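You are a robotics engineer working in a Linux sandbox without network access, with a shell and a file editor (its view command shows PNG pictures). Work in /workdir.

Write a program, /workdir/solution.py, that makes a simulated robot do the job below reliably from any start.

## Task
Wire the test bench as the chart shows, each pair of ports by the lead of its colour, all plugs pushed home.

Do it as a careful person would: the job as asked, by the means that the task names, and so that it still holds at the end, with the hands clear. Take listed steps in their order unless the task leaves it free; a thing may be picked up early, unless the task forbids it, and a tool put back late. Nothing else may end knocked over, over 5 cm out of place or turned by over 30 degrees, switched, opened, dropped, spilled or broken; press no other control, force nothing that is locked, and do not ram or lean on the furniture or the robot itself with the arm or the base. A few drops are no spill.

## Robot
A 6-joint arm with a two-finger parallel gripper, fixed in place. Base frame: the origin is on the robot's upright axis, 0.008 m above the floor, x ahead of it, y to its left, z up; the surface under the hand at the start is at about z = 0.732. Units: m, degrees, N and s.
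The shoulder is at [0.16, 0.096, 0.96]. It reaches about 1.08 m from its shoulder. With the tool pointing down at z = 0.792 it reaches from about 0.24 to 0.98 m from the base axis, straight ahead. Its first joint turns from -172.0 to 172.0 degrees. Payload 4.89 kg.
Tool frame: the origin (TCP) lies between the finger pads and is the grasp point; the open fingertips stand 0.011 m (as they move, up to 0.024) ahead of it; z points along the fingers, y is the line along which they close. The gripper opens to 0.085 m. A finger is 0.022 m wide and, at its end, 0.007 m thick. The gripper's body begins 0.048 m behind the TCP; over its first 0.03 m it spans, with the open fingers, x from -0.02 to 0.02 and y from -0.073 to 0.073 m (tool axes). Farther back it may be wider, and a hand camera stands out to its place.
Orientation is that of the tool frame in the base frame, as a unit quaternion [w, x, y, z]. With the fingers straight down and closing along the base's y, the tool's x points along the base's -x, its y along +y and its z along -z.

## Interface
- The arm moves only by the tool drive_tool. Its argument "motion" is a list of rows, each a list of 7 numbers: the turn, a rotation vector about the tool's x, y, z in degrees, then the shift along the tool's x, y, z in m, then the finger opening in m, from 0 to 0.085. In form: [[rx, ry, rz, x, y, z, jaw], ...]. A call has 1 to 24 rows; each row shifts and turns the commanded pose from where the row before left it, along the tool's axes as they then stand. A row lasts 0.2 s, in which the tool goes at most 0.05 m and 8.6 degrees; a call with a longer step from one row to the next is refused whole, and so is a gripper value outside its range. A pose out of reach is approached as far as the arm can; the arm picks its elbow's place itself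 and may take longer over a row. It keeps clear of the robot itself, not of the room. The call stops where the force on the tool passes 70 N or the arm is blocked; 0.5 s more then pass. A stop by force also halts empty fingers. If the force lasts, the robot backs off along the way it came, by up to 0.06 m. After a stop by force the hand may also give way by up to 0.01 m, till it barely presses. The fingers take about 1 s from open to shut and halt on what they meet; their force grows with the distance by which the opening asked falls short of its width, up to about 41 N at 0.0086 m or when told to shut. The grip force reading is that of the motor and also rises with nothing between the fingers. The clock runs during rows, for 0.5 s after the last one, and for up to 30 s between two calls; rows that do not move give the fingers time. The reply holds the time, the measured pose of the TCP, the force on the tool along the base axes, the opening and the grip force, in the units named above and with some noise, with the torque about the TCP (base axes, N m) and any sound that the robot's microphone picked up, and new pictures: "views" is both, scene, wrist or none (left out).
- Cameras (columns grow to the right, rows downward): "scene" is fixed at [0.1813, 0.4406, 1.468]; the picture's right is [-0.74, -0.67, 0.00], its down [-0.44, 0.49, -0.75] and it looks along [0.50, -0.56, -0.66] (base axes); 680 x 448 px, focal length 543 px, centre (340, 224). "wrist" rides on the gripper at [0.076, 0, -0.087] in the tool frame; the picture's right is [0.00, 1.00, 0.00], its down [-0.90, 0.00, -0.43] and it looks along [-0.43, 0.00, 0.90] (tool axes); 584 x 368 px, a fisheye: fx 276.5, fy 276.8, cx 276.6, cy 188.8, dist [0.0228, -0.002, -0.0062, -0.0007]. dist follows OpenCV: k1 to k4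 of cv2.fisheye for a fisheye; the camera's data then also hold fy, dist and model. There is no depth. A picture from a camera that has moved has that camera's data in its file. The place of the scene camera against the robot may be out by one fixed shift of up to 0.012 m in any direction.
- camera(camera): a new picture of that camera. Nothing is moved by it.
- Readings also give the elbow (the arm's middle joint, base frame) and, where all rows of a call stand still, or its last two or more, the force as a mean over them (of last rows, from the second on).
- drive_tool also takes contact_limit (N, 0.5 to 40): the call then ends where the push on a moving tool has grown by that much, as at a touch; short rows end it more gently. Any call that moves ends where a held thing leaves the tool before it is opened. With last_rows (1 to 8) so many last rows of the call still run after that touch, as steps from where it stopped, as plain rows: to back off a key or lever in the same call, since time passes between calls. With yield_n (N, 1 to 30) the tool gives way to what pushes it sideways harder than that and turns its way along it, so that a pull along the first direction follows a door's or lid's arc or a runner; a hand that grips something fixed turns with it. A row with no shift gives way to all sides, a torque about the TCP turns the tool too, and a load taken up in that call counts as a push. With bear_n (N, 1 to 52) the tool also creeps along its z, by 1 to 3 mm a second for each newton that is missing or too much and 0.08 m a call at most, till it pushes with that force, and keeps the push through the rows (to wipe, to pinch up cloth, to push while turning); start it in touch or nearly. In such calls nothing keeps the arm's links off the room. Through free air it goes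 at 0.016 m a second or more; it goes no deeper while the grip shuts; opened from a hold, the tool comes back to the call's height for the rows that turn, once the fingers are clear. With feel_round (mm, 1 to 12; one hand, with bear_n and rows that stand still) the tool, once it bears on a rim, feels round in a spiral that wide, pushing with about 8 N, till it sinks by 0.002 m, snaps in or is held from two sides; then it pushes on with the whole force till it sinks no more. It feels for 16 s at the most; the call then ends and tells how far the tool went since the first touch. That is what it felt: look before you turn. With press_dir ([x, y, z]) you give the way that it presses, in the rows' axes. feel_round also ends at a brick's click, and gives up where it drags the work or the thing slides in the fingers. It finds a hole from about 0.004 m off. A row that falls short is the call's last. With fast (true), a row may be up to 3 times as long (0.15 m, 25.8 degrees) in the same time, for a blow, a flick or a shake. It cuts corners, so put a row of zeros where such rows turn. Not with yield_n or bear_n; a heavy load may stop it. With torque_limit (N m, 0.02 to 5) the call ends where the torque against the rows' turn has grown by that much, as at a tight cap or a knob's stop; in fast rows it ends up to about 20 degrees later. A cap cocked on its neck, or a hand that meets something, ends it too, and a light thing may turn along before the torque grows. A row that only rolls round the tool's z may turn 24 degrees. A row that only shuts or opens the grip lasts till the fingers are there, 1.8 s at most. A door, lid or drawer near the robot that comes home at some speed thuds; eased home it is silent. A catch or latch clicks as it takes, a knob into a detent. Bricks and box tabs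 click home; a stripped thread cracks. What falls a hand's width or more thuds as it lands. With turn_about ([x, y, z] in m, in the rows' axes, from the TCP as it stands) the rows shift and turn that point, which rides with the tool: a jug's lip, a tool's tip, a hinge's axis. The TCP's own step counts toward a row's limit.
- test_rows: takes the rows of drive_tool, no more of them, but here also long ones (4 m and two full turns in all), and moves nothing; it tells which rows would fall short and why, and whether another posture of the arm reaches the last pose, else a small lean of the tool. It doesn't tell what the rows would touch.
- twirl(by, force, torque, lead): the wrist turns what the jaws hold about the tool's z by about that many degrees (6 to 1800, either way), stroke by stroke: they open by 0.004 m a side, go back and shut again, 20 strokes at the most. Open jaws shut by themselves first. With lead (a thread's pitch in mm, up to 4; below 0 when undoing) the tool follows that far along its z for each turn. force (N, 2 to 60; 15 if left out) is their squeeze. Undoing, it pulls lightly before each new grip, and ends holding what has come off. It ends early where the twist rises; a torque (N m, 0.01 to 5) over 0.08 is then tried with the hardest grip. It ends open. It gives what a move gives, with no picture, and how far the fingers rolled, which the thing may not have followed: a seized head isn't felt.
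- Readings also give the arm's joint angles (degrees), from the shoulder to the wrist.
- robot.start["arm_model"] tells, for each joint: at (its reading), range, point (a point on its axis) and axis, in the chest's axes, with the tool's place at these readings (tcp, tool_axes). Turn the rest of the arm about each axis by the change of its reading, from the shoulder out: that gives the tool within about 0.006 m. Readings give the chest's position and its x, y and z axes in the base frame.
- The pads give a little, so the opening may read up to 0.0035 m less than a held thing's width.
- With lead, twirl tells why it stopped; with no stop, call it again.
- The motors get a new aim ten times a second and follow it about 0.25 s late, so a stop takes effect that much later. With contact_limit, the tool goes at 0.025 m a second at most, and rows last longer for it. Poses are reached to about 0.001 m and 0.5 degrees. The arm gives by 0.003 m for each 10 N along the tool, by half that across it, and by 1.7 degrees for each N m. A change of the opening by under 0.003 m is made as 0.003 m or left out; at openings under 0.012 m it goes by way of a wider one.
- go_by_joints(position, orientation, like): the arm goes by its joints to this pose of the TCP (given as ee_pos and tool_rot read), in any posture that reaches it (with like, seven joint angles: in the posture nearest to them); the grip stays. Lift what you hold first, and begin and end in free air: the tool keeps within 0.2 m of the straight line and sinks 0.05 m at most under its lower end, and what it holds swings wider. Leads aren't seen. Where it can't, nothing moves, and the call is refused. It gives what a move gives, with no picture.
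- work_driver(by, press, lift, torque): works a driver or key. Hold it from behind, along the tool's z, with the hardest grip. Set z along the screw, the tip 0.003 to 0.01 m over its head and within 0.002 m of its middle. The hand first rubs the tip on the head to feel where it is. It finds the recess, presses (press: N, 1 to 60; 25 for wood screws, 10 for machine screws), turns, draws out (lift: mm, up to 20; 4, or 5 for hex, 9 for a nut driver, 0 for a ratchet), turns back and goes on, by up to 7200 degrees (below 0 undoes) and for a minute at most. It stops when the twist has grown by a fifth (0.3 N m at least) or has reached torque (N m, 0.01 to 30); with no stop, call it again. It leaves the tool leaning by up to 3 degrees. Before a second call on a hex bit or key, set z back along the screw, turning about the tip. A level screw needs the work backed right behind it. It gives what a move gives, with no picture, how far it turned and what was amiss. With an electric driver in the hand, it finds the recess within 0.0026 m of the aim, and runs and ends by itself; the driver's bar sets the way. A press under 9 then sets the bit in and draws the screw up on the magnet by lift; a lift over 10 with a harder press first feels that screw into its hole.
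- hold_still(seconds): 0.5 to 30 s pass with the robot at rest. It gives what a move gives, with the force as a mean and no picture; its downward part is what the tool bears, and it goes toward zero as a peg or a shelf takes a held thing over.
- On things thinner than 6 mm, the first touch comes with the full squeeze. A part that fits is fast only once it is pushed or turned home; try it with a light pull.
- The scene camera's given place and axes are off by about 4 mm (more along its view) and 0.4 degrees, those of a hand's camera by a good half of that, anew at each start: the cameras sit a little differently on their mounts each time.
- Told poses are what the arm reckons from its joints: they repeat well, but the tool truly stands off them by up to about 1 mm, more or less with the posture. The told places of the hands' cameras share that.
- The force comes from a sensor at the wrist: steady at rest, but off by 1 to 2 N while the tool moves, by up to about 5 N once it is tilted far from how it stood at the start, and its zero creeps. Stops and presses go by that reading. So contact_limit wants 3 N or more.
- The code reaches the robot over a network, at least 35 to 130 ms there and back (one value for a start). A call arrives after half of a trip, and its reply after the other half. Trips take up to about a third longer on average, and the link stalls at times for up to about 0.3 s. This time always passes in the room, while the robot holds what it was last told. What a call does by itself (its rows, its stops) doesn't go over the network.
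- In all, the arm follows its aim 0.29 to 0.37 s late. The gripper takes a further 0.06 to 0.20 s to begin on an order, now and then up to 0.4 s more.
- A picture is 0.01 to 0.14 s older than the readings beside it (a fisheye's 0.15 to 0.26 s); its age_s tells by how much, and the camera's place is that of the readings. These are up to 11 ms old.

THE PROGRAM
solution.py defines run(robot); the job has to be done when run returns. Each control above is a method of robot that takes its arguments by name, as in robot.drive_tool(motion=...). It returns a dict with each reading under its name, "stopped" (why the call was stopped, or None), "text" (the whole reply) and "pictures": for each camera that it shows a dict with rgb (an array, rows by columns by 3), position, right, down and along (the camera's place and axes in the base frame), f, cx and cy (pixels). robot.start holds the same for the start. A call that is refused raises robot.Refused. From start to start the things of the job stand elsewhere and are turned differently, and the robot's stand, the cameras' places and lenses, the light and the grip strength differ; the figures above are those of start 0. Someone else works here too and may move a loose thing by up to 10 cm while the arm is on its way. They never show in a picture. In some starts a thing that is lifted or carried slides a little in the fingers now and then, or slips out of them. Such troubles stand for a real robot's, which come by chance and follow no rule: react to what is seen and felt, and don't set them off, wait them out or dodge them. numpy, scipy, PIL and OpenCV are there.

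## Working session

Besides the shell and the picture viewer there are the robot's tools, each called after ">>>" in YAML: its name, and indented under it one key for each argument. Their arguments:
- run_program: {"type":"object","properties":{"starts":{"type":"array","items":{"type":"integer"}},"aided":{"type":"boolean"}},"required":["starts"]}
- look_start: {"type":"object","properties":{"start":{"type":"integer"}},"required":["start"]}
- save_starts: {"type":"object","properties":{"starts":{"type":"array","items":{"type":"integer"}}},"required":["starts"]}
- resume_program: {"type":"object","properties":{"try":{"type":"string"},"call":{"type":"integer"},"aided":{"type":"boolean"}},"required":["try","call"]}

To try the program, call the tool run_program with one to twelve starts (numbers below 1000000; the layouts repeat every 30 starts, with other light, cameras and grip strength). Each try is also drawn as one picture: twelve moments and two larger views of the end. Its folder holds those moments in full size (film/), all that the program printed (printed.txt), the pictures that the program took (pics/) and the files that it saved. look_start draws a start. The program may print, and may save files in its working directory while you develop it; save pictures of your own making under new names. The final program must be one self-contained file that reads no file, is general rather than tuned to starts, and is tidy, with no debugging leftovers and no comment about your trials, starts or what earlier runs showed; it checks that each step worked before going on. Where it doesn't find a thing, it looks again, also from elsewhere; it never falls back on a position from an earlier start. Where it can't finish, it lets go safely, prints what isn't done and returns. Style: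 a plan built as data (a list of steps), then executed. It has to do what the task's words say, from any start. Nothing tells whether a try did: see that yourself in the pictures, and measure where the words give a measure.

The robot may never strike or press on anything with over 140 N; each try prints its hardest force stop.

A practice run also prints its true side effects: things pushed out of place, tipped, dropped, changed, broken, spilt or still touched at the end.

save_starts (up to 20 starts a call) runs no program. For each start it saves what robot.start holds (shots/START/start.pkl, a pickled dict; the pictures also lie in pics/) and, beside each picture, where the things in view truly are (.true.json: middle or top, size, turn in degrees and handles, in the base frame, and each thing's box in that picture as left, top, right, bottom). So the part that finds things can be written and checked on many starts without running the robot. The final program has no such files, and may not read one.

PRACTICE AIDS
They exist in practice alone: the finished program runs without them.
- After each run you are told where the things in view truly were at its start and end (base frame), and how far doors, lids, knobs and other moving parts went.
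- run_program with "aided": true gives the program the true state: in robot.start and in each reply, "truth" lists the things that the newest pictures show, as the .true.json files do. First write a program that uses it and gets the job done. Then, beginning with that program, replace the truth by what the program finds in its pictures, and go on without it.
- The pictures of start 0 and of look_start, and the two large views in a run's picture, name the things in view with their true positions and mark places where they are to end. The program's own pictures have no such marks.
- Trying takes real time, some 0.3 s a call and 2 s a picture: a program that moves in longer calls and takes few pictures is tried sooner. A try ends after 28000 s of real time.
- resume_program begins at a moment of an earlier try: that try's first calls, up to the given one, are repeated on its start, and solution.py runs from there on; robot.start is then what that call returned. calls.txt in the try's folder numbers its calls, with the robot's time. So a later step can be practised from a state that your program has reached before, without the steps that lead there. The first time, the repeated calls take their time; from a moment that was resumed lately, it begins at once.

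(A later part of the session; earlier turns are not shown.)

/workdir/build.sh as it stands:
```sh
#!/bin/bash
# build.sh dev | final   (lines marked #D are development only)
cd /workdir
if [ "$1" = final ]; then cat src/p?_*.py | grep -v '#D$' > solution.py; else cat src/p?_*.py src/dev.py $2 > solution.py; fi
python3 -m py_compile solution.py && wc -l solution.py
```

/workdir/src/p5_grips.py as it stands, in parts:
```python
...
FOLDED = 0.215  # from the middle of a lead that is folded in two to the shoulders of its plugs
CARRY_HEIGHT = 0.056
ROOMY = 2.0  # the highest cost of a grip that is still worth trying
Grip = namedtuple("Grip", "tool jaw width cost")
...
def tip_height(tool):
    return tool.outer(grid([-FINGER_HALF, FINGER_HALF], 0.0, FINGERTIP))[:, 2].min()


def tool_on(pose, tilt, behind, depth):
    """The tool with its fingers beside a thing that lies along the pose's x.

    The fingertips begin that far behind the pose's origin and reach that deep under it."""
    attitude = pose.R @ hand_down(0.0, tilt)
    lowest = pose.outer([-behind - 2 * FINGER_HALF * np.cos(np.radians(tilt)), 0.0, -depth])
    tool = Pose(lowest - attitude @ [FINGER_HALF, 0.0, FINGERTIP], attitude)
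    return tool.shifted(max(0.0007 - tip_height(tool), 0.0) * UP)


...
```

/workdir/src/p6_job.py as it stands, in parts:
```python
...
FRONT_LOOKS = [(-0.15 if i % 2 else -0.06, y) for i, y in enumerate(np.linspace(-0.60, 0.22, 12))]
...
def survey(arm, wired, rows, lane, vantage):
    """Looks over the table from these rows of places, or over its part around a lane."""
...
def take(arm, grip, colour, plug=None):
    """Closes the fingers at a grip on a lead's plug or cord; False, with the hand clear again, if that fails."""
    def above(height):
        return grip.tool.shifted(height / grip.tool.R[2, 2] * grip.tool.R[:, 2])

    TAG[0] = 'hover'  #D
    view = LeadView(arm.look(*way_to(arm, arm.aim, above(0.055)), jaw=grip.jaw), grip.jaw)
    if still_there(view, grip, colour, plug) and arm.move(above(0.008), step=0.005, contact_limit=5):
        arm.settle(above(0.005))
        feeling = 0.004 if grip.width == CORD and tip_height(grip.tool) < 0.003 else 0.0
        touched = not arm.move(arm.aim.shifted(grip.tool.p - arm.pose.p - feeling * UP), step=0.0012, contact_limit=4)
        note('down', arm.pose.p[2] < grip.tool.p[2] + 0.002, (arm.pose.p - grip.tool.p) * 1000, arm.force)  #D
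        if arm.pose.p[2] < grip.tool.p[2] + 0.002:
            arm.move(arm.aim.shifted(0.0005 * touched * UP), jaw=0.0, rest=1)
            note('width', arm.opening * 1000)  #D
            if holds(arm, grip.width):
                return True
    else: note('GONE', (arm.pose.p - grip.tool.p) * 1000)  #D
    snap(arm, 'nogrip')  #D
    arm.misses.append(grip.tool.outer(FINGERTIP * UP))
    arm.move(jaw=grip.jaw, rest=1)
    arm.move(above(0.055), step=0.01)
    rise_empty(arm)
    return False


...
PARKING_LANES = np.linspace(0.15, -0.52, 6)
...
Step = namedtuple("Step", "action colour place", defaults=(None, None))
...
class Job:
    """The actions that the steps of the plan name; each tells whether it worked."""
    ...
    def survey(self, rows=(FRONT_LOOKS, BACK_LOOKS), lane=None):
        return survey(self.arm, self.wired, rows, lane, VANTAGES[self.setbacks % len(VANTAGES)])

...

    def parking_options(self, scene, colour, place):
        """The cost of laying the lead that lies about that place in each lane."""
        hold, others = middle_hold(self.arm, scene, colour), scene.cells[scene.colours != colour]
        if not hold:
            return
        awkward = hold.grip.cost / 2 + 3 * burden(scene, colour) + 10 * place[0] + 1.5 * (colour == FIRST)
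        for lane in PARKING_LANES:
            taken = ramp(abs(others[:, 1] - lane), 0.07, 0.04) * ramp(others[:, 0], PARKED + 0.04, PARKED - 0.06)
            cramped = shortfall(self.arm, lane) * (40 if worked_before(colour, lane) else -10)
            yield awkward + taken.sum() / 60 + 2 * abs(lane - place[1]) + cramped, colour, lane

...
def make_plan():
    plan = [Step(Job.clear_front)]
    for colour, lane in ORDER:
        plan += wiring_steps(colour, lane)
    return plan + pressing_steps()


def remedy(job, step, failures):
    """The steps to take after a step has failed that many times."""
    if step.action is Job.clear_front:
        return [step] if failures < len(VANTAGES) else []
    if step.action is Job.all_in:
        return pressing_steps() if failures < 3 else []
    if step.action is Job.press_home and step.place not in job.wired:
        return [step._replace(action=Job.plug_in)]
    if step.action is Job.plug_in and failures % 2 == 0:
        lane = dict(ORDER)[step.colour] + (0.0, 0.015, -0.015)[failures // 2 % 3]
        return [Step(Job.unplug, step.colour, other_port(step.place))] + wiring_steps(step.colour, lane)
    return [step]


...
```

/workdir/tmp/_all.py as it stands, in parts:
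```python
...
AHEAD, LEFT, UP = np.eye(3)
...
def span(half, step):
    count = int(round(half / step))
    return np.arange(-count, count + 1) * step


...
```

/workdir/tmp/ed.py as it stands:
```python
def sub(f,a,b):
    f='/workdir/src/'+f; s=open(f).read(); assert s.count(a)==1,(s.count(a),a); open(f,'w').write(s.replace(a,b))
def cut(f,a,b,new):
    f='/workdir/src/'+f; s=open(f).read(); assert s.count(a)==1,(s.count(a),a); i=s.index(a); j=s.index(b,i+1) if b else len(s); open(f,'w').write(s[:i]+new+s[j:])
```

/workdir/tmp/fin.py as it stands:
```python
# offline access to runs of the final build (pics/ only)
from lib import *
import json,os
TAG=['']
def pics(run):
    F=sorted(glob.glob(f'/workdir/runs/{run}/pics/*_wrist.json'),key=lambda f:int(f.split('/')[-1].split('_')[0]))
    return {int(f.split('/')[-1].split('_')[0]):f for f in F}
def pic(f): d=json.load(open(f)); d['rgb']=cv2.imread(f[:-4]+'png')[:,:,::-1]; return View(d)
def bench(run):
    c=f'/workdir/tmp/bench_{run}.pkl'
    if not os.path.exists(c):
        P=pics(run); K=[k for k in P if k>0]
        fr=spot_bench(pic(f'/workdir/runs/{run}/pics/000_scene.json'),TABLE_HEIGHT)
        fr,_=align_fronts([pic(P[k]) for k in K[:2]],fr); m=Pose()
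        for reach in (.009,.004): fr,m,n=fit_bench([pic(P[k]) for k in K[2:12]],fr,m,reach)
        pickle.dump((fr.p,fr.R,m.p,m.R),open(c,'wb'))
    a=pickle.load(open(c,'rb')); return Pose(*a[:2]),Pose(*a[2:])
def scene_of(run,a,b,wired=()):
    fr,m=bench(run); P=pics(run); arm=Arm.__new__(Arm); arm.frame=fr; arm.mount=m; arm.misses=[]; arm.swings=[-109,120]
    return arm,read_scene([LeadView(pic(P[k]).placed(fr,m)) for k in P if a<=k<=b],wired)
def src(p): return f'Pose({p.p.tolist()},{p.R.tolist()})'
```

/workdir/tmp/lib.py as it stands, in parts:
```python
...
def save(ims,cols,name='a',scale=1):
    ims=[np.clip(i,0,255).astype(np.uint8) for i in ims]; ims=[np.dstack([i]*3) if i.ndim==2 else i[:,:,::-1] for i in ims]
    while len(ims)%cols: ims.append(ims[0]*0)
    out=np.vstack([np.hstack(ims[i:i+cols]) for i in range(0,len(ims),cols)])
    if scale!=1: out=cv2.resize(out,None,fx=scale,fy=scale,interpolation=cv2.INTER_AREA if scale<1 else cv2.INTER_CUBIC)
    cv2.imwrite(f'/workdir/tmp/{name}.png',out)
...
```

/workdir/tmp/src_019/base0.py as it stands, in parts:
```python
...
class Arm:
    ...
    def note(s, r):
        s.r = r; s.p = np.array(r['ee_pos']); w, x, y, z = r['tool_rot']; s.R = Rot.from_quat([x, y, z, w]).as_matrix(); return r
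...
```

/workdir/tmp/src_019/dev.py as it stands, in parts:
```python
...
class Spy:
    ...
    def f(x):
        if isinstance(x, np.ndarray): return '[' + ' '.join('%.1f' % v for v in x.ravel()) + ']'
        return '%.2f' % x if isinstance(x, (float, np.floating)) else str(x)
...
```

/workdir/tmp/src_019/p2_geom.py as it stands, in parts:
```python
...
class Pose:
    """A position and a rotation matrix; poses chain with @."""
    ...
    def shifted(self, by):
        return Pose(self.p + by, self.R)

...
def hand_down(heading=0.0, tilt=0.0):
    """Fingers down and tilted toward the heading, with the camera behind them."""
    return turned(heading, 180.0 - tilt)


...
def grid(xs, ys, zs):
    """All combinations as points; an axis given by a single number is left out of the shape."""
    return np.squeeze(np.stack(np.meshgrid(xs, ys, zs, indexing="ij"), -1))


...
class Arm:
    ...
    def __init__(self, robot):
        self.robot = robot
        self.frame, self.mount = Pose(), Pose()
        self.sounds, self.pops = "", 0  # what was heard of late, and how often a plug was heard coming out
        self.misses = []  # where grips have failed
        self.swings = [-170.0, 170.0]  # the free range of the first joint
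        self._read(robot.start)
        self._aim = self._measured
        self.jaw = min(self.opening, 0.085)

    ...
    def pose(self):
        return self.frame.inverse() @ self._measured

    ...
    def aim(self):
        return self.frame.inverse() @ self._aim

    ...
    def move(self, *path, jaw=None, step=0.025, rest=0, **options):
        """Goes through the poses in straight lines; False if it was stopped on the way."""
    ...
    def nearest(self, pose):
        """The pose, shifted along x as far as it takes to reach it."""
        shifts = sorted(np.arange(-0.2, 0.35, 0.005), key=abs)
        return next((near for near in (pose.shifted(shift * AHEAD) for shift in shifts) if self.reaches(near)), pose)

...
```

>>> resume_program:
  try: "020_start158"
  call: 451

```text
start 158: the program ran to its end; ended at 1255 s after 6 calls; force stops 3, the hardest at 148 N; side effects: none; picture: runs/021_start158/film.png
truly, at the start (base frame, m): red test lead middle [0.539, 0.25, 0.746]; red plug middle [0.619, 0.334, 0.747], turned -65.0 degrees; red plug middle [0.674, 0.299, 0.747], turned -64.0 degrees; yellow test lead middle [0.556, 0.211, 0.745]; yellow plug middle [0.689, 0.199, 0.747], turned -102.0 degrees; yellow plug middle [0.665, 0.18, 0.747], turned -87.0 degrees; black test lead middle [0.581, 0.022, 0.745]; black plug middle [0.666, 0.12, 0.747], turned -53.0 degrees; black plug middle [0.698, 0.078, 0.747], turned -50.0 degrees; green test lead middle [0.499, -0.023, 0.748]; green plug middle [0.602, 0.055, 0.747], turned -65.0 degrees; green plug middle [0.626, -0.013, 0.747], turned -70.0 degrees; white test lead middle [0.534, -0.062, 0.745]; white plug middle [0.66, -0.073, 0.746], turned -110.0 degrees; white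 plug middle [0.642, -0.123, 0.746], turned -102.0 degrees; blue test lead middle [0.587, -0.222, 0.744]
truly, at the end (base frame, m): red test lead middle [0.323, 0.343, 0.744]; red plug middle [0.469, 0.317, 0.747], turned -85.0 degrees; yellow test lead middle [0.37, 0.212, 0.744]; yellow plug middle [0.479, 0.281, 0.747], turned -82.0 degrees; yellow plug middle [0.5, 0.197, 0.747], turned -74.0 degrees; black test lead middle [0.459, -0.062, 0.745]; black plug middle [0.606, -0.075, 0.747], turned 97.0 degrees; black plug middle [0.552, 0.023, 0.747], turned 109.0 degrees; green test lead middle [0.62, -0.235, 0.746]; green plug middle [0.73, -0.176, 0.746], turned -88.0 degrees; green plug middle [0.753, -0.267, 0.746], turned -83.0 degrees; white test lead middle [0.664, -0.065, 0.759]; white plug middle [0.772, 0.007, 0.776], turned -79.0 degrees; white plug middle [0.794, -0.104, 0.776], turned -79.0 degrees; blue test lead middle [0.457, -0.319, 0.744]
```

```bash
cd /workdir; for r in 020_start158 020_start124; do ls runs/$r/pics | grep png | cut -d_ -f1 | sort -n | tail -1;  wc -l < runs/$r/calls.txt; done; cut -c1-200 runs/021_start158/notes.txt; sed -n 1,42p runs/020_start158/calls.txt | cut -d' ' -f1,2 | tr '\n' ';'; echo; sed -n 385,425p runs/020_start158/calls.txt | awk '{printf "%s %.1f;", $1, $2-p; p=$2}'
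```

```text
1259
1207
1277
1225
c1 p0 r [-409.4 -119.6 79.0] [1.3 0.4 0.2] 23.70 None 1248.80 [-13.4 -8.4 0.0 152.5 144.0 90.2 62.4]
c1 p0 GONE [-0.3 -0.3 54.1]
c2 p1 r [-409.3 -119.6 79.0] [1.2 -0.2 0.2] 23.70 None 1250.10 [-13.4 -8.4 0.0 152.5 144.0 90.2 62.4]
c3 p1 r [-408.3 -119.1 80.1] [1.1 -0.0 0.3] 23.70 None 1251.10 [-13.2 -8.5 0.0 152.3 143.8 90.2 62.6]
c4 p1 r [-408.6 -119.0 130.2] [0.8 -0.2 0.4] 30.40 None 1252.80 [-13.2 -18.4 0.0 147.9 129.4 90.2 62.5]
c5 p1 r [-408.5 -119.0 130.1] [1.2 -0.1 0.3] 0.00 None 1254.50 [-13.2 -18.4 0.0 147.9 129.4 90.2 62.5]
c5 p1 False
c5 p1 END real 7 s sim 1254.50
1 0.1;2 0.2;3 15.4;4 26.5;5 30.3;6 32.6;7 34.9;8 37.2;9 39.6;10 41.9;11 44.2;12 46.5;13 48.5;14 50.8;15 54.1;16 56.5;17 59.0;18 61.5;19 63.9;20 66.4;21 68.8;22 71.3;23 73.8;24 76.2;25 78.7;26 81.2;27 84.4;28 86.9;29 89.3;30 91.8;31 94.3;32 96.7;33 99.2;34 101.7;35 104.2;36 106.6;37 109.2;38 111.7;39 122.8;40 125.7;41 126.8;42 127.9;
385 1074.2;386 0.9;387 0.9;388 0.9;389 0.9;390 1.4;391 1.9;392 1.7;393 1.7;394 3.1;395 2.5;396 2.4;397 2.5;398 2.5;399 2.4;400 6.8;401 2.8;402 1.1;403 1.2;404 2.0;405 1.7;406 1.7;407 0.9;408 1.1;409 1.2;410 2.5;411 1.7;412 4.8;413 2.4;414 2.5;415 2.5;416 2.4;417 2.5;418 2.4;419 2.5;420 2.5;421 2.4;422 2.4;423 2.5;424 3.2;425 2.5;
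```

>>> resume_program:
  try: "020_start158"
  call: 399

```text
start 158: the program ran to its end; ended at 1112 s after 6 calls; force stops 0; side effects: tw green lead is still touched; picture: runs/022_start158/film.png
truly, at the start (base frame, m): red test lead middle [0.539, 0.25, 0.746]; red plug middle [0.619, 0.334, 0.747], turned -65.0 degrees; red plug middle [0.674, 0.299, 0.747], turned -64.0 degrees; yellow test lead middle [0.556, 0.211, 0.745]; yellow plug middle [0.689, 0.199, 0.747], turned -102.0 degrees; yellow plug middle [0.665, 0.18, 0.747], turned -87.0 degrees; black test lead middle [0.581, 0.022, 0.745]; black plug middle [0.666, 0.12, 0.747], turned -53.0 degrees; black plug middle [0.698, 0.078, 0.747], turned -50.0 degrees; green test lead middle [0.499, -0.023, 0.748]; green plug middle [0.602, 0.055, 0.747], turned -65.0 degrees; green plug middle [0.626, -0.013, 0.747], turned -70.0 degrees; white test lead middle [0.534, -0.062, 0.745]; white plug middle [0.66, -0.073, 0.746], turned -110.0 degrees; white plug middle [0.642, -0.123, 0.746], turned -102.0 degrees; blue test lead middle [0.587, -0.222, 0.744]
truly, at the end (base frame, m): yellow test lead middle [0.37, 0.212, 0.744]; yellow plug middle [0.479, 0.281, 0.747], turned -82.0 degrees; yellow plug middle [0.5, 0.197, 0.747], turned -74.0 degrees; black test lead middle [0.459, -0.062, 0.745]; black plug middle [0.606, -0.075, 0.747], turned 97.0 degrees; black plug middle [0.552, 0.023, 0.747], turned 109.0 degrees; green test lead middle [0.429, 0.084, 0.744]; green plug middle [0.544, 0.145, 0.746], turned -84.0 degrees; green plug middle [0.556, 0.054, 0.746], turned -82.0 degrees; white test lead middle [0.664, -0.065, 0.759]; white plug middle [0.772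, 0.007, 0.776], turned -79.0 degrees; white plug middle [0.794, -0.104, 0.776], turned -79.0 degrees; blue test lead middle [0.457, -0.319, 0.744]
```

```bash
cd /workdir; cut -c1-200 runs/022_start158/notes.txt
```

```text
c1 p0 r [-408.9 -119.9 80.3] [1.1 0.0 0.1] 24.00 None 1103.50 [-13.8 -8.9 0.0 152.7 144.0 89.8 61.7]
c2 p0 r [-408.9 -119.1 33.8] [1.2 0.4 0.6] 24.00 None 1106.40 [-13.2 3.8 0.0 155.2 159.0 90.3 62.7]
c3 p0 r [-408.7 -119.0 30.5] [1.3 -0.1 0.1] 24.00 None 1107.50 [-13.2 4.8 0.0 155.4 160.1 90.3 62.7]
c4 p0 r [-408.9 -119.2 29.6] [1.2 0.2 0.4] 24.00 None 1108.60 [-13.2 5.1 0.0 155.4 160.5 90.3 62.7]
c5 p0 r [-408.6 -118.9 24.1] [0.2 0.8 4.2] 24.00 stopped in row 8: the force on the tool changed by as much as was asked; the commanded pose now lies on the row's line, as far along as the tool got 11
c5 p0 down True [0.4 0.4 -0.8] [0.2 0.8 4.2]
c6 p0 r [-408.6 -119.0 24.3] [0.6 -0.0 1.9] 3.50 None 1112.40 [-13.2 6.8 0.0 155.6 162.3 90.3 62.7]
c6 p0 width 3.50
c6 p0 True
c6 p0 END real 8 s sim 1112.40
```

```bash
cd /workdir; cat > solution.py <<'EOF'
def run(robot):
    print(robot.start["text"][:900])
EOF
```

```text
(no output)
```

>>> resume_program:
  try: "020_start158"
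  call: 404

```text
start 158: the program ran to its end; ended at 1114 s after 0 calls; force stops 0; side effects: none; picture: runs/023_start158/film.png
truly, at the start (base frame, m): red test lead middle [0.539, 0.25, 0.746]; red plug middle [0.619, 0.334, 0.747], turned -65.0 degrees; red plug middle [0.674, 0.299, 0.747], turned -64.0 degrees; yellow test lead middle [0.556, 0.211, 0.745]; yellow plug middle [0.689, 0.199, 0.747], turned -102.0 degrees; yellow plug middle [0.665, 0.18, 0.747], turned -87.0 degrees; black test lead middle [0.581, 0.022, 0.745]; black plug middle [0.666, 0.12, 0.747], turned -53.0 degrees; black plug middle [0.698, 0.078, 0.747], turned -50.0 degrees; green test lead middle [0.499, -0.023, 0.748]; green plug middle [0.602, 0.055, 0.747], turned -65.0 degrees; green plug middle [0.626, -0.013, 0.747], turned -70.0 degrees; white test lead middle [0.534, -0.062, 0.745]; white plug middle [0.66, -0.073, 0.746], turned -110.0 degrees; white plug middle [0.642, -0.123, 0.746], turned -102.0 degrees; blue test lead middle [0.587, -0.222, 0.744]
truly, at the end (base frame, m): yellow test lead middle [0.37, 0.212, 0.744]; yellow plug middle [0.479, 0.281, 0.747], turned -82.0 degrees; yellow plug middle [0.5, 0.197, 0.747], turned -74.0 degrees; black test lead middle [0.459, -0.062, 0.745]; black plug middle [0.606, -0.075, 0.747], turned 97.0 degrees; black plug middle [0.552, 0.023, 0.747], turned 109.0 degrees; green test lead middle [0.432, 0.085, 0.744]; green plug middle [0.546, 0.144, 0.746], turned -88.0 degrees; green plug middle [0.56, 0.055, 0.746], turned -79.0 degrees; white test lead middle [0.664, -0.065, 0.759]; white plug middle [0.772, 0.007, 0.776], turned -79.0 degrees; white plug middle [0.794, -0.104, 0.776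], turned -79.0 degrees; blue test lead middle [0.457, -0.319, 0.744]
t: 1113.8
ee_pos: [0.3514, 0.0677, 0.7661]
tool_rot: [-0.001, 0.612, 0.791, 0.002]
force: [0.9, 0.1, 0.7]
torque: [0.01, 0.1, 0.01]
grip_width: 0.024
gripper_force: 0.1
joint angles: [-13.7, 6.7, 0.0, 155.9, 162.6, 89.8, 61.7]
elbow: [0.1099, -0.005, 1.3821]
joints allow a turn about the tool's z of: [110.0, -230.0]
chest position: [-0.0, 0.0001, 0.9601]
chest axes: [[1.0, 0.0, 0.0001], [0.0, 1.0, 0.0], [-0.0001, 0.0, 1.0]]
stopped in row 7: the force on the tool changed by as much as was asked; the commanded pose now lies on the row's line, as far along as the tool got
```

>>> resume_program:
  try: "020_start158"
  call: 405

```text
start 158: the program ran to its end; ended at 1116 s after 0 calls; force stops 0; side effects: tw green lead is still touched; picture: runs/024_start158/film.png
truly, at the start (base frame, m): red test lead middle [0.539, 0.25, 0.746]; red plug middle [0.619, 0.334, 0.747], turned -65.0 degrees; red plug middle [0.674, 0.299, 0.747], turned -64.0 degrees; yellow test lead middle [0.556, 0.211, 0.745]; yellow plug middle [0.689, 0.199, 0.747], turned -102.0 degrees; yellow plug middle [0.665, 0.18, 0.747], turned -87.0 degrees; black test lead middle [0.581, 0.022, 0.745]; black plug middle [0.666, 0.12, 0.747], turned -53.0 degrees; black plug middle [0.698, 0.078, 0.747], turned -50.0 degrees; green test lead middle [0.499, -0.023, 0.748]; green plug middle [0.602, 0.055, 0.747], turned -65.0 degrees; green plug middle [0.626, -0.013, 0.747], turned -70.0 degrees; white test lead middle [0.534, -0.062, 0.745]; white plug middle [0.66, -0.073, 0.746], turned -110.0 degrees; white plug middle [0.642, -0.123, 0.746], turned -102.0 degrees; blue test lead middle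 [0.587, -0.222, 0.744]
truly, at the end (base frame, m): yellow test lead middle [0.37, 0.212, 0.744]; yellow plug middle [0.479, 0.281, 0.747], turned -82.0 degrees; yellow plug middle [0.5, 0.197, 0.747], turned -74.0 degrees; black test lead middle [0.459, -0.062, 0.745]; black plug middle [0.606, -0.075, 0.747], turned 97.0 degrees; black plug middle [0.552, 0.023, 0.747], turned 109.0 degrees; green test lead middle [0.428, 0.083, 0.744]; green plug middle [0.543, 0.145, 0.746], turned -84.0 degrees; green plug middle [0.554, 0.052, 0.746], turned -79.0 degrees; white test lead middle [0.664, -0.065, 0.759]; white plug middle [0.772, 0.007, 0.776], turned -79.0 degrees; white plug middle [0.794, -0.104, 0.776], turned -79.0 degrees; blue test lead middle [0.457, -0.319, 0.744]
t: 1115.5
ee_pos: [0.3515, 0.0678, 0.7665]
tool_rot: [0.0, 0.612, 0.791, 0.001]
force: [1.8, -0.2, 0.8]
torque: [0.0, 0.08, 0.0]
grip_width: 0.0035
gripper_force: 25.4
joint angles: [-13.7, 6.6, 0.0, 155.9, 162.5, 89.8, 61.7]
elbow: [0.1089, -0.005, 1.3821]
joints allow a turn about the tool's z of: [110.0, -230.0]
chest position: [0.0002, 0.0001, 0.9601]
chest axes: [[1.0, 0.0, -0.0002], [0.0, 1.0, 0.0], [0.0002, 0.0, 1.0]]
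```

>>> resume_program:
  try: "020_start158"
  call: 407

```text
start 158: the program ran to its end; ended at 1119 s after 0 calls; force stops 1, the hardest at 139 N; side effects: tw green lead is still touched; picture: runs/025_start158/film.png
truly, at the start (base frame, m): red test lead middle [0.539, 0.25, 0.746]; red plug middle [0.619, 0.334, 0.747], turned -65.0 degrees; red plug middle [0.674, 0.299, 0.747], turned -64.0 degrees; yellow test lead middle [0.556, 0.211, 0.745]; yellow plug middle [0.689, 0.199, 0.747], turned -102.0 degrees; yellow plug middle [0.665, 0.18, 0.747], turned -87.0 degrees; black test lead middle [0.581, 0.022, 0.745]; black plug middle [0.666, 0.12, 0.747], turned -53.0 degrees; black plug middle [0.698, 0.078, 0.747], turned -50.0 degrees; green test lead middle [0.499, -0.023, 0.748]; green plug middle [0.602, 0.055, 0.747], turned -65.0 degrees; green plug middle [0.626, -0.013, 0.747], turned -70.0 degrees; white test lead middle [0.534, -0.062, 0.745]; white plug middle [0.66, -0.073, 0.746], turned -110.0 degrees; white plug middle [0.642, -0.123, 0.746], turned -102.0 degrees; blue test lead middle [0.587, -0.222, 0.744]
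truly, at the end (base frame, m): yellow test lead middle [0.37, 0.212, 0.744]; yellow plug middle [0.479, 0.281, 0.747], turned -82.0 degrees; yellow plug middle [0.5, 0.197, 0.747], turned -74.0 degrees; black test lead middle [0.459, -0.062, 0.745]; black plug middle [0.606, -0.075, 0.747], turned 97.0 degrees; black plug middle [0.552, 0.023, 0.747], turned 109.0 degrees; green test lead middle [0.427, 0.083, 0.745]; green plug middle [0.543, 0.146, 0.746], turned -85.0 degrees; green plug middle [0.555, 0.046, 0.746], turned -82.0 degrees; white test lead middle [0.664, -0.065, 0.759]; white plug middle [0.772, 0.007, 0.776], turned -79.0 degrees; white plug middle [0.794, -0.104, 0.776], turned -79.0 degrees; blue test lead middle [0.457, -0.319, 0.744]
t: 1118.1
ee_pos: [0.3515, 0.068, 0.7666]
tool_rot: [0.0, 0.612, 0.791, 0.002]
force: [4.2, -0.5, 1.1]
torque: [-0.03, 0.24, 0.01]
grip_width: 0.0035
gripper_force: 25.4
joint angles: [-13.7, 6.6, 0.0, 155.9, 162.6, 89.8, 61.8]
elbow: [0.1089, -0.005, 1.3821]
joints allow a turn about the tool's z of: [110.0, -230.0]
chest position: [0.0004, 0.0001, 0.9601]
chest axes: [[1.0, 0.0, -0.0004], [0.0, 1.0, 0.0], [0.0004, 0.0, 1.0]]
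stops so far: 1, the hardest at 139 N
stopped in row 1: the force on the tool changed by as much as was asked; the commanded pose now lies on the row's line, as far along as the tool got
```

```bash
cd /workdir; cat > solution.py <<'EOF'
def run(robot):
    for i in range(14):
        r = robot.drive_tool(motion=[[0,0,0,0,0,-0.001,0.0]])
        print(r['ee_pos'], r['force'], r['torque'], r['grip_width'], r['stopped'])
        if r['stopped'] or max(map(abs, r['force'])) > 25: break
    robot.camera(camera='scene'); robot.camera(camera='wrist')
EOF
```

```text
(no output)
```

>>> resume_program:
  try: "020_start158"
  call: 405

```text
start 158: the program ran to its end; ended at 1117 s after 3 calls; force stops 1, the hardest at 132 N; side effects: tw green lead is still touched; picture: runs/026_start158/film.png
truly, at the start (base frame, m): red test lead middle [0.539, 0.25, 0.746]; red plug middle [0.619, 0.334, 0.747], turned -65.0 degrees; red plug middle [0.674, 0.299, 0.747], turned -64.0 degrees; yellow test lead middle [0.556, 0.211, 0.745]; yellow plug middle [0.689, 0.199, 0.747], turned -102.0 degrees; yellow plug middle [0.665, 0.18, 0.747], turned -87.0 degrees; black test lead middle [0.581, 0.022, 0.745]; black plug middle [0.666, 0.12, 0.747], turned -53.0 degrees; black plug middle [0.698, 0.078, 0.747], turned -50.0 degrees; green test lead middle [0.499, -0.023, 0.748]; green plug middle [0.602, 0.055, 0.747], turned -65.0 degrees; green plug middle [0.626, -0.013, 0.747], turned -70.0 degrees; white test lead middle [0.534, -0.062, 0.745]; white plug middle [0.66, -0.073, 0.746], turned -110.0 degrees; white plug middle [0.642, -0.123, 0.746], turned -102.0 degrees; blue test lead middle [0.587, -0.222, 0.744]
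truly, at the end (base frame, m): yellow test lead middle [0.37, 0.212, 0.744]; yellow plug middle [0.479, 0.281, 0.747], turned -82.0 degrees; yellow plug middle [0.5, 0.197, 0.747], turned -74.0 degrees; black test lead middle [0.459, -0.062, 0.745]; black plug middle [0.606, -0.075, 0.747], turned 97.0 degrees; black plug middle [0.552, 0.023, 0.747], turned 109.0 degrees; green test lead middle [0.428, 0.083, 0.744]; green plug middle [0.543, 0.145, 0.746], turned -85.0 degrees; green plug middle [0.555, 0.049, 0.746], turned -80.0 degrees; white test lead middle [0.664, -0.065, 0.759]; white plug middle [0.772, 0.007, 0.776], turned -79.0 degrees; white plug middle [0.794, -0.104, 0.776], turned -79.0 degrees; blue test lead middle [0.457, -0.319, 0.744]
[0.3506, 0.0679, 0.7686] [-0.1, 0.9, 1.2] [-0.06, -0.01, 0.0] 0.0035 stopped in row 1: the force on the tool passed its limit at 132 N (the readings are from after the stop); the commanded pose is now the measured one
```

```bash
cd /workdir; ls runs/026_start158/pics | tail -6; ls runs/026_start158/film | tail -2; python3 - <<'EOF'
import cv2,glob,numpy as np
k=lambda f:int(f.split('/')[-1].split('_')[0])
a=cv2.imread(sorted(glob.glob('/workdir/runs/026_start158/pics/*scene.png'),key=k)[-1]); b=cv2.imread(sorted(glob.glob('/workdir/runs/026_start158/film/*.png'),key=k)[-1])
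cv2.imwrite('/workdir/tmp/a.png',np.hstack([cv2.resize(a,(560,369)),cv2.resize(b,(590,369))]))
EOF
```

```text
463_scene.json
463_scene.png
464_wrist.json
464_wrist.png
10_1117s.png
11_1117s.png
```

View /workdir/tmp/a.png

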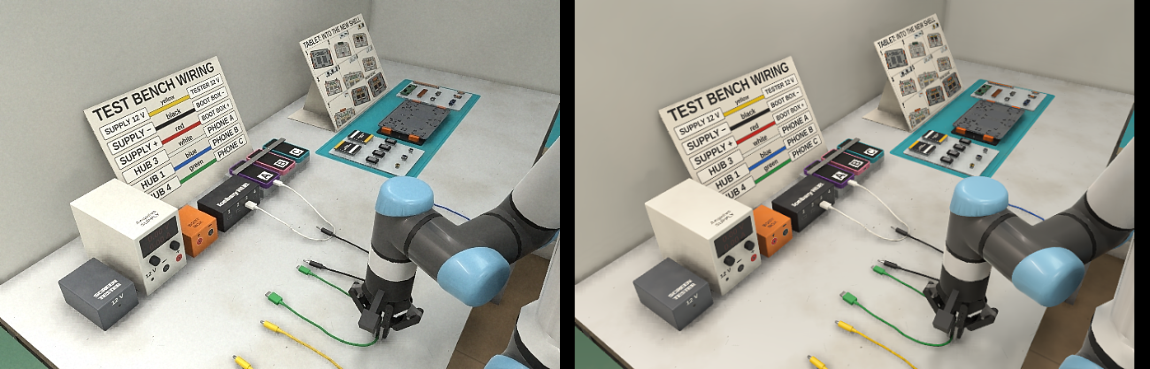

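```bash
cd /workdir; cat > solution.py <<'EOF'
def run(robot):
    def go(tag, rows, **k):
        r = robot.drive_tool(motion=rows, **k)
        print(tag, r['ee_pos'], r['force'], r['grip_width'], (r['stopped'] or '')[11:68])
    go('still', [[0,0,0,0,0,0,0.0]]*8)
    go('open', [[0,0,0,0,0,0,0.02]]*2)
    for i in range(3): go('up1', [[0,0,0,0,0,-0.001,0.02]])
    go('up10', [[0,0,0,0,0,-0.002,0.02]]*5)
EOF
```

```text
(no output)
```

>>> resume_program:
  try: "020_start158"
  call: 405

```text
start 158: the program ran to its end; ended at 1123 s after 6 calls; force stops 2, the hardest at 132 N; side effects: none; picture: runs/027_start158/film.png
truly, at the start (base frame, m): red test lead middle [0.539, 0.25, 0.746]; red plug middle [0.619, 0.334, 0.747], turned -65.0 degrees; red plug middle [0.674, 0.299, 0.747], turned -64.0 degrees; yellow test lead middle [0.556, 0.211, 0.745]; yellow plug middle [0.689, 0.199, 0.747], turned -102.0 degrees; yellow plug middle [0.665, 0.18, 0.747], turned -87.0 degrees; black test lead middle [0.581, 0.022, 0.745]; black plug middle [0.666, 0.12, 0.747], turned -53.0 degrees; black plug middle [0.698, 0.078, 0.747], turned -50.0 degrees; green test lead middle [0.499, -0.023, 0.748]; green plug middle [0.602, 0.055, 0.747], turned -65.0 degrees; green plug middle [0.626, -0.013, 0.747], turned -70.0 degrees; white test lead middle [0.534, -0.062, 0.745]; white plug middle [0.66, -0.073, 0.746], turned -110.0 degrees; white plug middle [0.642, -0.123, 0.746], turned -102.0 degrees; blue test lead middle [0.587, -0.222, 0.744]
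truly, at the end (base frame, m): yellow test lead middle [0.37, 0.212, 0.744]; yellow plug middle [0.479, 0.281, 0.747], turned -82.0 degrees; yellow plug middle [0.5, 0.197, 0.747], turned -74.0 degrees; black test lead middle [0.459, -0.062, 0.745]; black plug middle [0.606, -0.075, 0.747], turned 97.0 degrees; black plug middle [0.552, 0.023, 0.747], turned 109.0 degrees; green test lead middle [0.431, 0.084, 0.744]; green plug middle [0.545, 0.146, 0.746], turned -85.0 degrees; green plug middle [0.559, 0.048, 0.746], turned -82.0 degrees; white test lead middle [0.664, -0.065, 0.759]; white plug middle [0.772, 0.007, 0.776], turned -79.0 degrees; white plug middle [0.794, -0.104, 0.776], turned -79.0 degrees; blue test lead middle [0.457, -0.319, 0.744]
still [0.3506, 0.0679, 0.7686] [-0.1, 0.9, 1.2] 0.0035 row 1: the force on the tool passed its limit at 132 N (t
open [0.3511, 0.0677, 0.7669] [1.4, 0.5, 1.6] 0.0203 row 1: the force on the tool passed its limit at 70 N (th
up1 [0.3508, 0.0677, 0.7673] [1.5, -0.1, 0.5] 0.0195 
up1 [0.3509, 0.068, 0.7684] [1.6, 0.2, 0.5] 0.0195 
up1 [0.3509, 0.0677, 0.7692] [1.0, -0.1, 0.6] 0.0195 
up10 [0.351, 0.0676, 0.7793] [0.9, -0.2, -0.6] 0.0195
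```

```bash
cd /workdir; cp tmp/final_020.py solution.py; python3 - <<'EOF'
import glob,re,numpy as np
for pat in ('019_*','016_*','015_*'):
  for d in sorted(glob.glob('/workdir/runs/'+pat)):
    L=open(d+'/notes.txt').read().split('\n'); out=[]
    for i,l in enumerate(L):
        if 'PARK' in l and ' down ' in L[i+1]:
            v=re.findall(r'-?\d+\.\d',L[i+1]); w=re.findall(r'width (\S+)',L[i+2])
            bad=('!w'+w[0] if w and abs(float(w[0])-3.6)>.25 else '')+('!SNAG' if 'SNAG' in L[i+3] else '')
            if pat=='019_*' or bad or float(v[5])>2: out.append(f'{v[2]}/{float(v[5]):.0f}'+bad)
    print(d[-11:],' '.join(out))
EOF
```

```text
019_start40 -1.0/1!w3.20 -1.1/1!w3.20 2.6/1 -0.9/0!w3.20 -1.0/0!w2.10 -0.8/0!w3.20 -0.4/0!w3.20 -0.8/1 -0.8/0!w3.20 -1.1/1!w3.20 -0.7/0!w3.20 0.4/0!w2.40 -1.0/-0!w2.80 -0.8/0!w3.20
019_start46 -0.6/0!w3.00 -0.5/1!w3.00 2.5/2 -1.0/1!w2.70 -0.7/1 -0.6/1!w3.00 -1.0/1!w3.00 -1.1/2!w3.00 -1.0/1!w3.00 -1.1/1!w3.00 -0.5/1!w3.00 -1.0/1!w3.00 -0.8/1!w2.70 -0.8/0!w2.70
019_start53 -0.6/1 -0.6/0 -0.7/0 -0.6/1!w3.20 -0.4/1!w3.20 -0.6/1 -0.7/1 -0.9/1!w3.20 -0.4/1 -0.4/1!w3.20 -0.9/1!w3.20 -0.7/1
019_start55 -0.6/1!w3.00 -0.8/0 -0.6/0!w3.00 -0.6/0 -0.7/1 -0.5/1 -0.4/1!w3.00 -0.8/1!w3.00 -0.7/1!w3.00 -0.5/1!w3.00 -0.7/1!w3.00 -0.7/2!w3.00
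019_start56 -0.4/-0 -0.5/0 -0.3/-0 -0.5/0 -0.5/-0 -0.5/-1 -0.4/-0 0.1/-0!w0.00 -0.4/-1 -0.4/-1 -0.4/-1 -0.3/-2!w3.10 -0.5/-1 -0.4/-1!w3.10
019_start57 0.0/1!w3.30 0.1/1!w3.30 0.0/0!w3.30 0.3/1!w3.30 0.1/1!w3.30 0.0/1!w3.30 0.0/0!w3.30 -0.1/-1!w3.30 0.0/-0!w3.30 -0.2/-0!w3.30 0.0/1!w3.30 -0.1/1!w3.30
019_start58 -0.4/1 -0.4/0 -0.3/-0 -0.2/0 -0.2/0 -0.6/1 -0.1/-1 -0.4/-0 -0.2/-1!w0.00 -0.3/0 -1.1/-1!w3.20 -0.4/-1 -0.0/-1 -0.5/-0
019_start59 -0.8/1 -1.2/0 -1.0/1 -1.0/1!w3.30 -1.0/1 -1.0/1 -1.1/1 -1.1/1 -0.0/1!w2.40 -0.7/2!w3.30 -1.0/0!w3.30 -1.1/2!w2.70 -1.1/1!w3.30
016_start40 0.5/0!w2.40 0.0/-0!w2.40 0.2/0!w2.80 0.2/0!w2.80 -0.3/0!w3.20 0.0/0!w2.80 0.1/0!w3.20
016_start41 0.1/-1!w3.30 0.3/-1!w3.30
016_start42 -0.1/0!w3.20 -0.1/0!w3.20 -0.4/0!w3.20 -0.4/0!w3.20 0.3/0!w2.80 -0.0/0!w3.20 -0.1/0!w3.20 0.3/0!w3.20 0.1/-0!w3.20 0.7/-0!w3.20
016_start44 0.3/1!w3.20 0.7/1!w3.20 0.3/1!w3.20 0.3/1!w3.20 -0.1/2!SNAG -0.1/2!SNAG 0.5/1!w3.20 0.5/1!w3.20 -0.3/3!w3.20 -0.3/2!w3.20
016_start46 0.3/0!w2.30 -0.1/0!w2.70 2.0/3!w3.00 -0.6/0!w3.00 0.4/1!w1.90 0.7/0!w1.90 0.3/0!w2.70 0.2/1!w2.30 0.2/0!w2.30 0.4/0!w2.30 0.0/1!w0.00 0.6/1!w2.30 -0.4/1!w2.70 0.2/1!w1.90 0.3/0!w2.30
016_start47 -0.0/0!w3.20 -0.2/0!w3.20 0.7/0!w3.20 0.2/0!w3.20 -0.2/0!w0.00 -0.0/0!w3.20 0.1/0!w3.20 -0.1/1!w3.20 0.2/0!w3.20
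016_start48 -0.1/0!w3.20 0.2/0!w3.20 0.6/0!w3.20 -0.4/0!w3.20 0.5/0!w3.20 -0.1/0!w3.20 0.4/1!w3.20
016_start49 0.0/1!w3.20 -0.4/0!w3.20 0.4/1!w3.20 -0.2/1!w3.20 0.2/0!w3.20 0.1/1!w3.20 0.0/1!w3.20!SNAG 0.8/1!w3.20 0.4/1!w3.20 -0.1/1!w3.20
015_start30 -0.0/0!w3.20 0.6/0!w2.70!SNAG -0.2/-0!w3.20 -0.4/1!w3.20 0.3/-0!w3.20 -0.5/0!w2.00 0.1/1!w3.20 0.4/-0!w3.20 -0.7/0!w3.20 -0.2/1!w3.20 -0.2/2!w2.70 -0.3/0!w3.20
015_start31 0.1/0!w3.20 -0.5/1!w3.20 0.2/1!w2.80 0.1/0!w3.20 0.2/-0!w3.20 -0.2/0!w3.20 0.3/-0!w3.20 -0.2/0!w3.20 -0.4/0!w3.20 0.2/-1!w3.20 0.1/-0!w3.20
015_start32 0.1/-0!w3.20 -0.4/1!w3.20 0.2/0!w3.20 0.2/-0!w2.90 0.1/1!w2.90 0.6/0!w3.20
015_start33 0.4/0!w3.20 -0.3/-0!w3.20 0.3/-0!w3.20 -0.3/-0!w2.70 0.6/-0!w3.20 0.2/0!w3.20 0.1/-0!w3.20 -0.0/-0!w3.20 -0.1/0!w3.20
015_start35 0.5/0!w2.80 0.1/0!w3.20 0.2/0!w3.20 0.1/-0!w3.20 -0.6/-0!w3.20 -0.4/0!w3.20 -0.1/0!w3.20 0.3/1!w3.20 0.7/-0!w3.20 -0.3/-0!w3.20 -0.3/-0!w3.20 -0.2/-0!w3.20
015_start36 0.8/0!w2.90 -0.4/0!w3.30 -0.5/0!w3.30 0.8/0!w2.90 -0.0/0!w3.30 0.8/-0!w2.40 -0.4/-0!w3.30 -0.3/0!w3.30 0.5/0!w2.90 -0.0/1!w3.30 0.4/1!w2.90
015_start37 0.2/-0!w3.20 0.1/-0!w3.20 -0.2/-0!w3.20 1.3/0!w2.80 -0.3/-0!w3.20 0.8/-0!w2.80 0.4/0!w3.20 -0.5/0!w3.20 -0.0/0!w3.20 0.4/1!w2.80 -0.0/0!w3.20 -0.5/0!w3.20
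015_start39 -0.1/1!w3.20 -0.6/1!w3.20 -0.2/1!w3.20 0.1/1!w3.20 -0.5/0!w3.20 -0.4/0!w3.20 0.6/1!w3.20 0.1/1!w3.20 1.1/1!w2.40 0.3/1!w2.70 -0.0/-0!w2.70
```

```bash
cd /workdir/tmp; cat > e1.py <<'EOF'
from ed import *
sub('p5_grips.py','max(0.0007 - tip_height(tool), 0.0)','max(CLEARANCE - tip_height(tool), 0.0)')
sub('p5_grips.py','CARRY_HEIGHT = 0.056\n','CLEARANCE, CARRY_HEIGHT = 0.0009, 0.056  # of the fingertips over the table: at a grip, and with a plug\n')
sub('p2_geom.py','''        self.frame, self.mount = Pose(), Pose()
''','''        self.frame, self.mount = Pose(), Pose()
        self.level = 0.0  # how much higher the table is felt than seen
''')
sub('p6_job.py','''        return grip.tool.shifted(height / grip.tool.R[2, 2] * grip.tool.R[:, 2])
''','''        return grip.tool.shifted(arm.level * UP + height / grip.tool.R[2, 2] * grip.tool.R[:, 2])
''')
cut('p6_job.py','        feeling = 0.004','''            note('width',''','''        free = arm.move(arm.aim.shifted(above(0.0).p - arm.pose.p), step=0.0012, contact_limit=4)
        short = arm.pose.p[2] - above(0.0).p[2]
        note('down', short < 0.002, (arm.pose.p - above(0.0).p) * 1000, arm.force, free)  #D
        if short < 0.002:
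            arm.move(arm.aim.shifted((-0.7 * short if free else CLEARANCE) * UP), jaw=0.0, rest=1)
''')
sub('p6_job.py',"note('width', arm.opening * 1000)","note('width', arm.opening * 1000, 'clear', (tip_height(arm.pose) - arm.level) * 1000)")
sub('p6_job.py','''    def parking_options(''','''    def feel_table(self, *_):
        """Touches the table where it is bare, so that grips can be low without the fingers grazing it."""
        arm, places = self.arm, grid([-0.15, -0.22, -0.29], PARKING_LANES, 0.0).reshape(-1, 3)
        bare = places[cKDTree(self.survey().cells).query(places)[0].argmax()]
        over = arm.nearest(Pose(bare + 0.08 * UP, hand_down(0, 10)))
        felt = arm.move(over) and not arm.move(over.shifted(-0.06 * UP), step=0.0012, contact_limit=4)
        level = tip_height(arm.pose)
        note('level', felt, level * 1000, arm.force, bare * 1000)  #D
        arm.move(over, step=0.008)
        if felt and abs(level) < 0.002:
            arm.level = level
        return arm.level == level

    def parking_options(''')
sub('p6_job.py','plan = [Step(Job.clear_front)]','plan = [Step(Job.feel_table), Step(Job.clear_front)]')
sub('p6_job.py','if step.action is Job.clear_front:','if step.action in (Job.feel_table, Job.clear_front):')
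EOF
python3 e1.py; cd ..; python3 - <<'EOF'
import glob
for r in ('020_start225','020_start260'):
    K=sorted(int(f.split('/')[-1].split('_')[0]) for f in glob.glob(f'/workdir/runs/{r}/pics/*_wrist.json'))
    G=[[K[0]]]
    for a,b in zip(K,K[1:]):
        if b-a>4: G.append([])
        G[-1].append(b)
    print(r,' '.join(f'{g[0]}-{g[-1]}({len(g)})' for g in G[:24]))
EOF
```

```text
020_start225 0-54(38) 77-108(25) 129-157(25) 177-204(25) 225-251(25) 272-298(25) 317-349(31) 369-377(9) 408-417(9) 447-452(6) 472-511(34) 543-551(8) 581-586(5) 605-613(8) 643-651(8) 681-687(7) 707-714(8) 748-755(8) 789-795(7) 814-822(8) 856-863(8) 899-903(5) 923-930(8) 959-966(8)
020_start260 0-52(38) 76-106(25) 128-155(25) 176-202(25) 223-249(25) 270-321(49) 341-349(9) 380-389(9) 419-425(7) 446-453(8) 486-494(8) 522-526(5) 537-562(25) 582-589(8) 621-628(8) 658-663(6) 682-690(8) 728-736(8) 770-776(7) 796-803(8) 841-848(8) 888-894(7) 914-922(8) 954-961(8)
```

```bash
cd /workdir/tmp; cat > e1.py <<'EOF'
from ed import *
sub('p6_job.py','''        arm, places = self.arm, grid([-0.15, -0.22, -0.29], PARKING_LANES, 0.0).reshape(-1, 3)
        bare = places[cKDTree(self.survey().cells).query(places)[0].argmax()]
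''','''        arm, places = self.arm, grid(span(0.06, 0.02) - 0.15, span(0.1, 0.02) - 0.2, 0.0).reshape(-1, 3)
        cells = self.survey([FRONT_LOOKS], places[:, 1].mean()).cells
        bare = places[cKDTree(cells).query(places)[0].argmax()]
''')
EOF
python3 e1.py; cat > t2.py <<'EOF'
from fin import *
ims=[]
for r,K in (('020_start225',(478,479,480,481)),('020_start260',(526,562))):
    P=pics(r); print([k for k in P if K[0]-7<k<K[0]+16])
    for k in K:
        if k in P: im=pic(P[k]).rgb.copy(); cv2.putText(im,str(k),(5,20),0,.7,(255,0,0),2); ims.append(im)
save(ims,3,scale=.62)
EOF
python3 t2.py; sed -n 470,492p ../runs/020_start260/calls.txt | awk '{printf "%s %.1f;", $1, $2-p; p=$2}'
```

```text
[472, 473, 474, 475, 476, 477, 479, 481, 482, 483, 485, 486, 487, 488, 489, 490, 491, 492, 493]
[522, 523, 524, 525, 526, 537, 538, 539, 540, 541]
470 1187.0;471 2.4;472 5.1;473 2.7;474 1.1;475 1.0;476 1.7;477 1.4;478 1.4;479 1.9;480 1.4;481 1.7;482 4.2;483 2.4;484 2.4;485 2.3;486 2.4;487 2.4;488 2.3;489 2.4;490 2.4;491 2.4;492 2.4;
```

View /workdir/tmp/a.png

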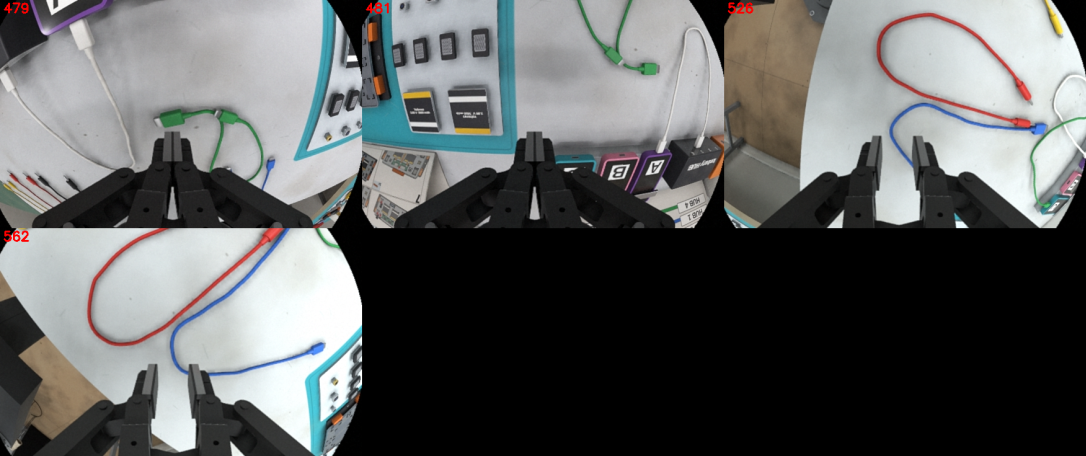

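```bash
cd /workdir; cat > src/exp5.py <<'EOF'
def make_plan(): return [Step(Job.feel_table), Step(Job.feel_table), Step(Job.clear_front)]
def print(*a): pass
EOF
./build.sh dev src/exp5.py
```

```text
1620 solution.py
```

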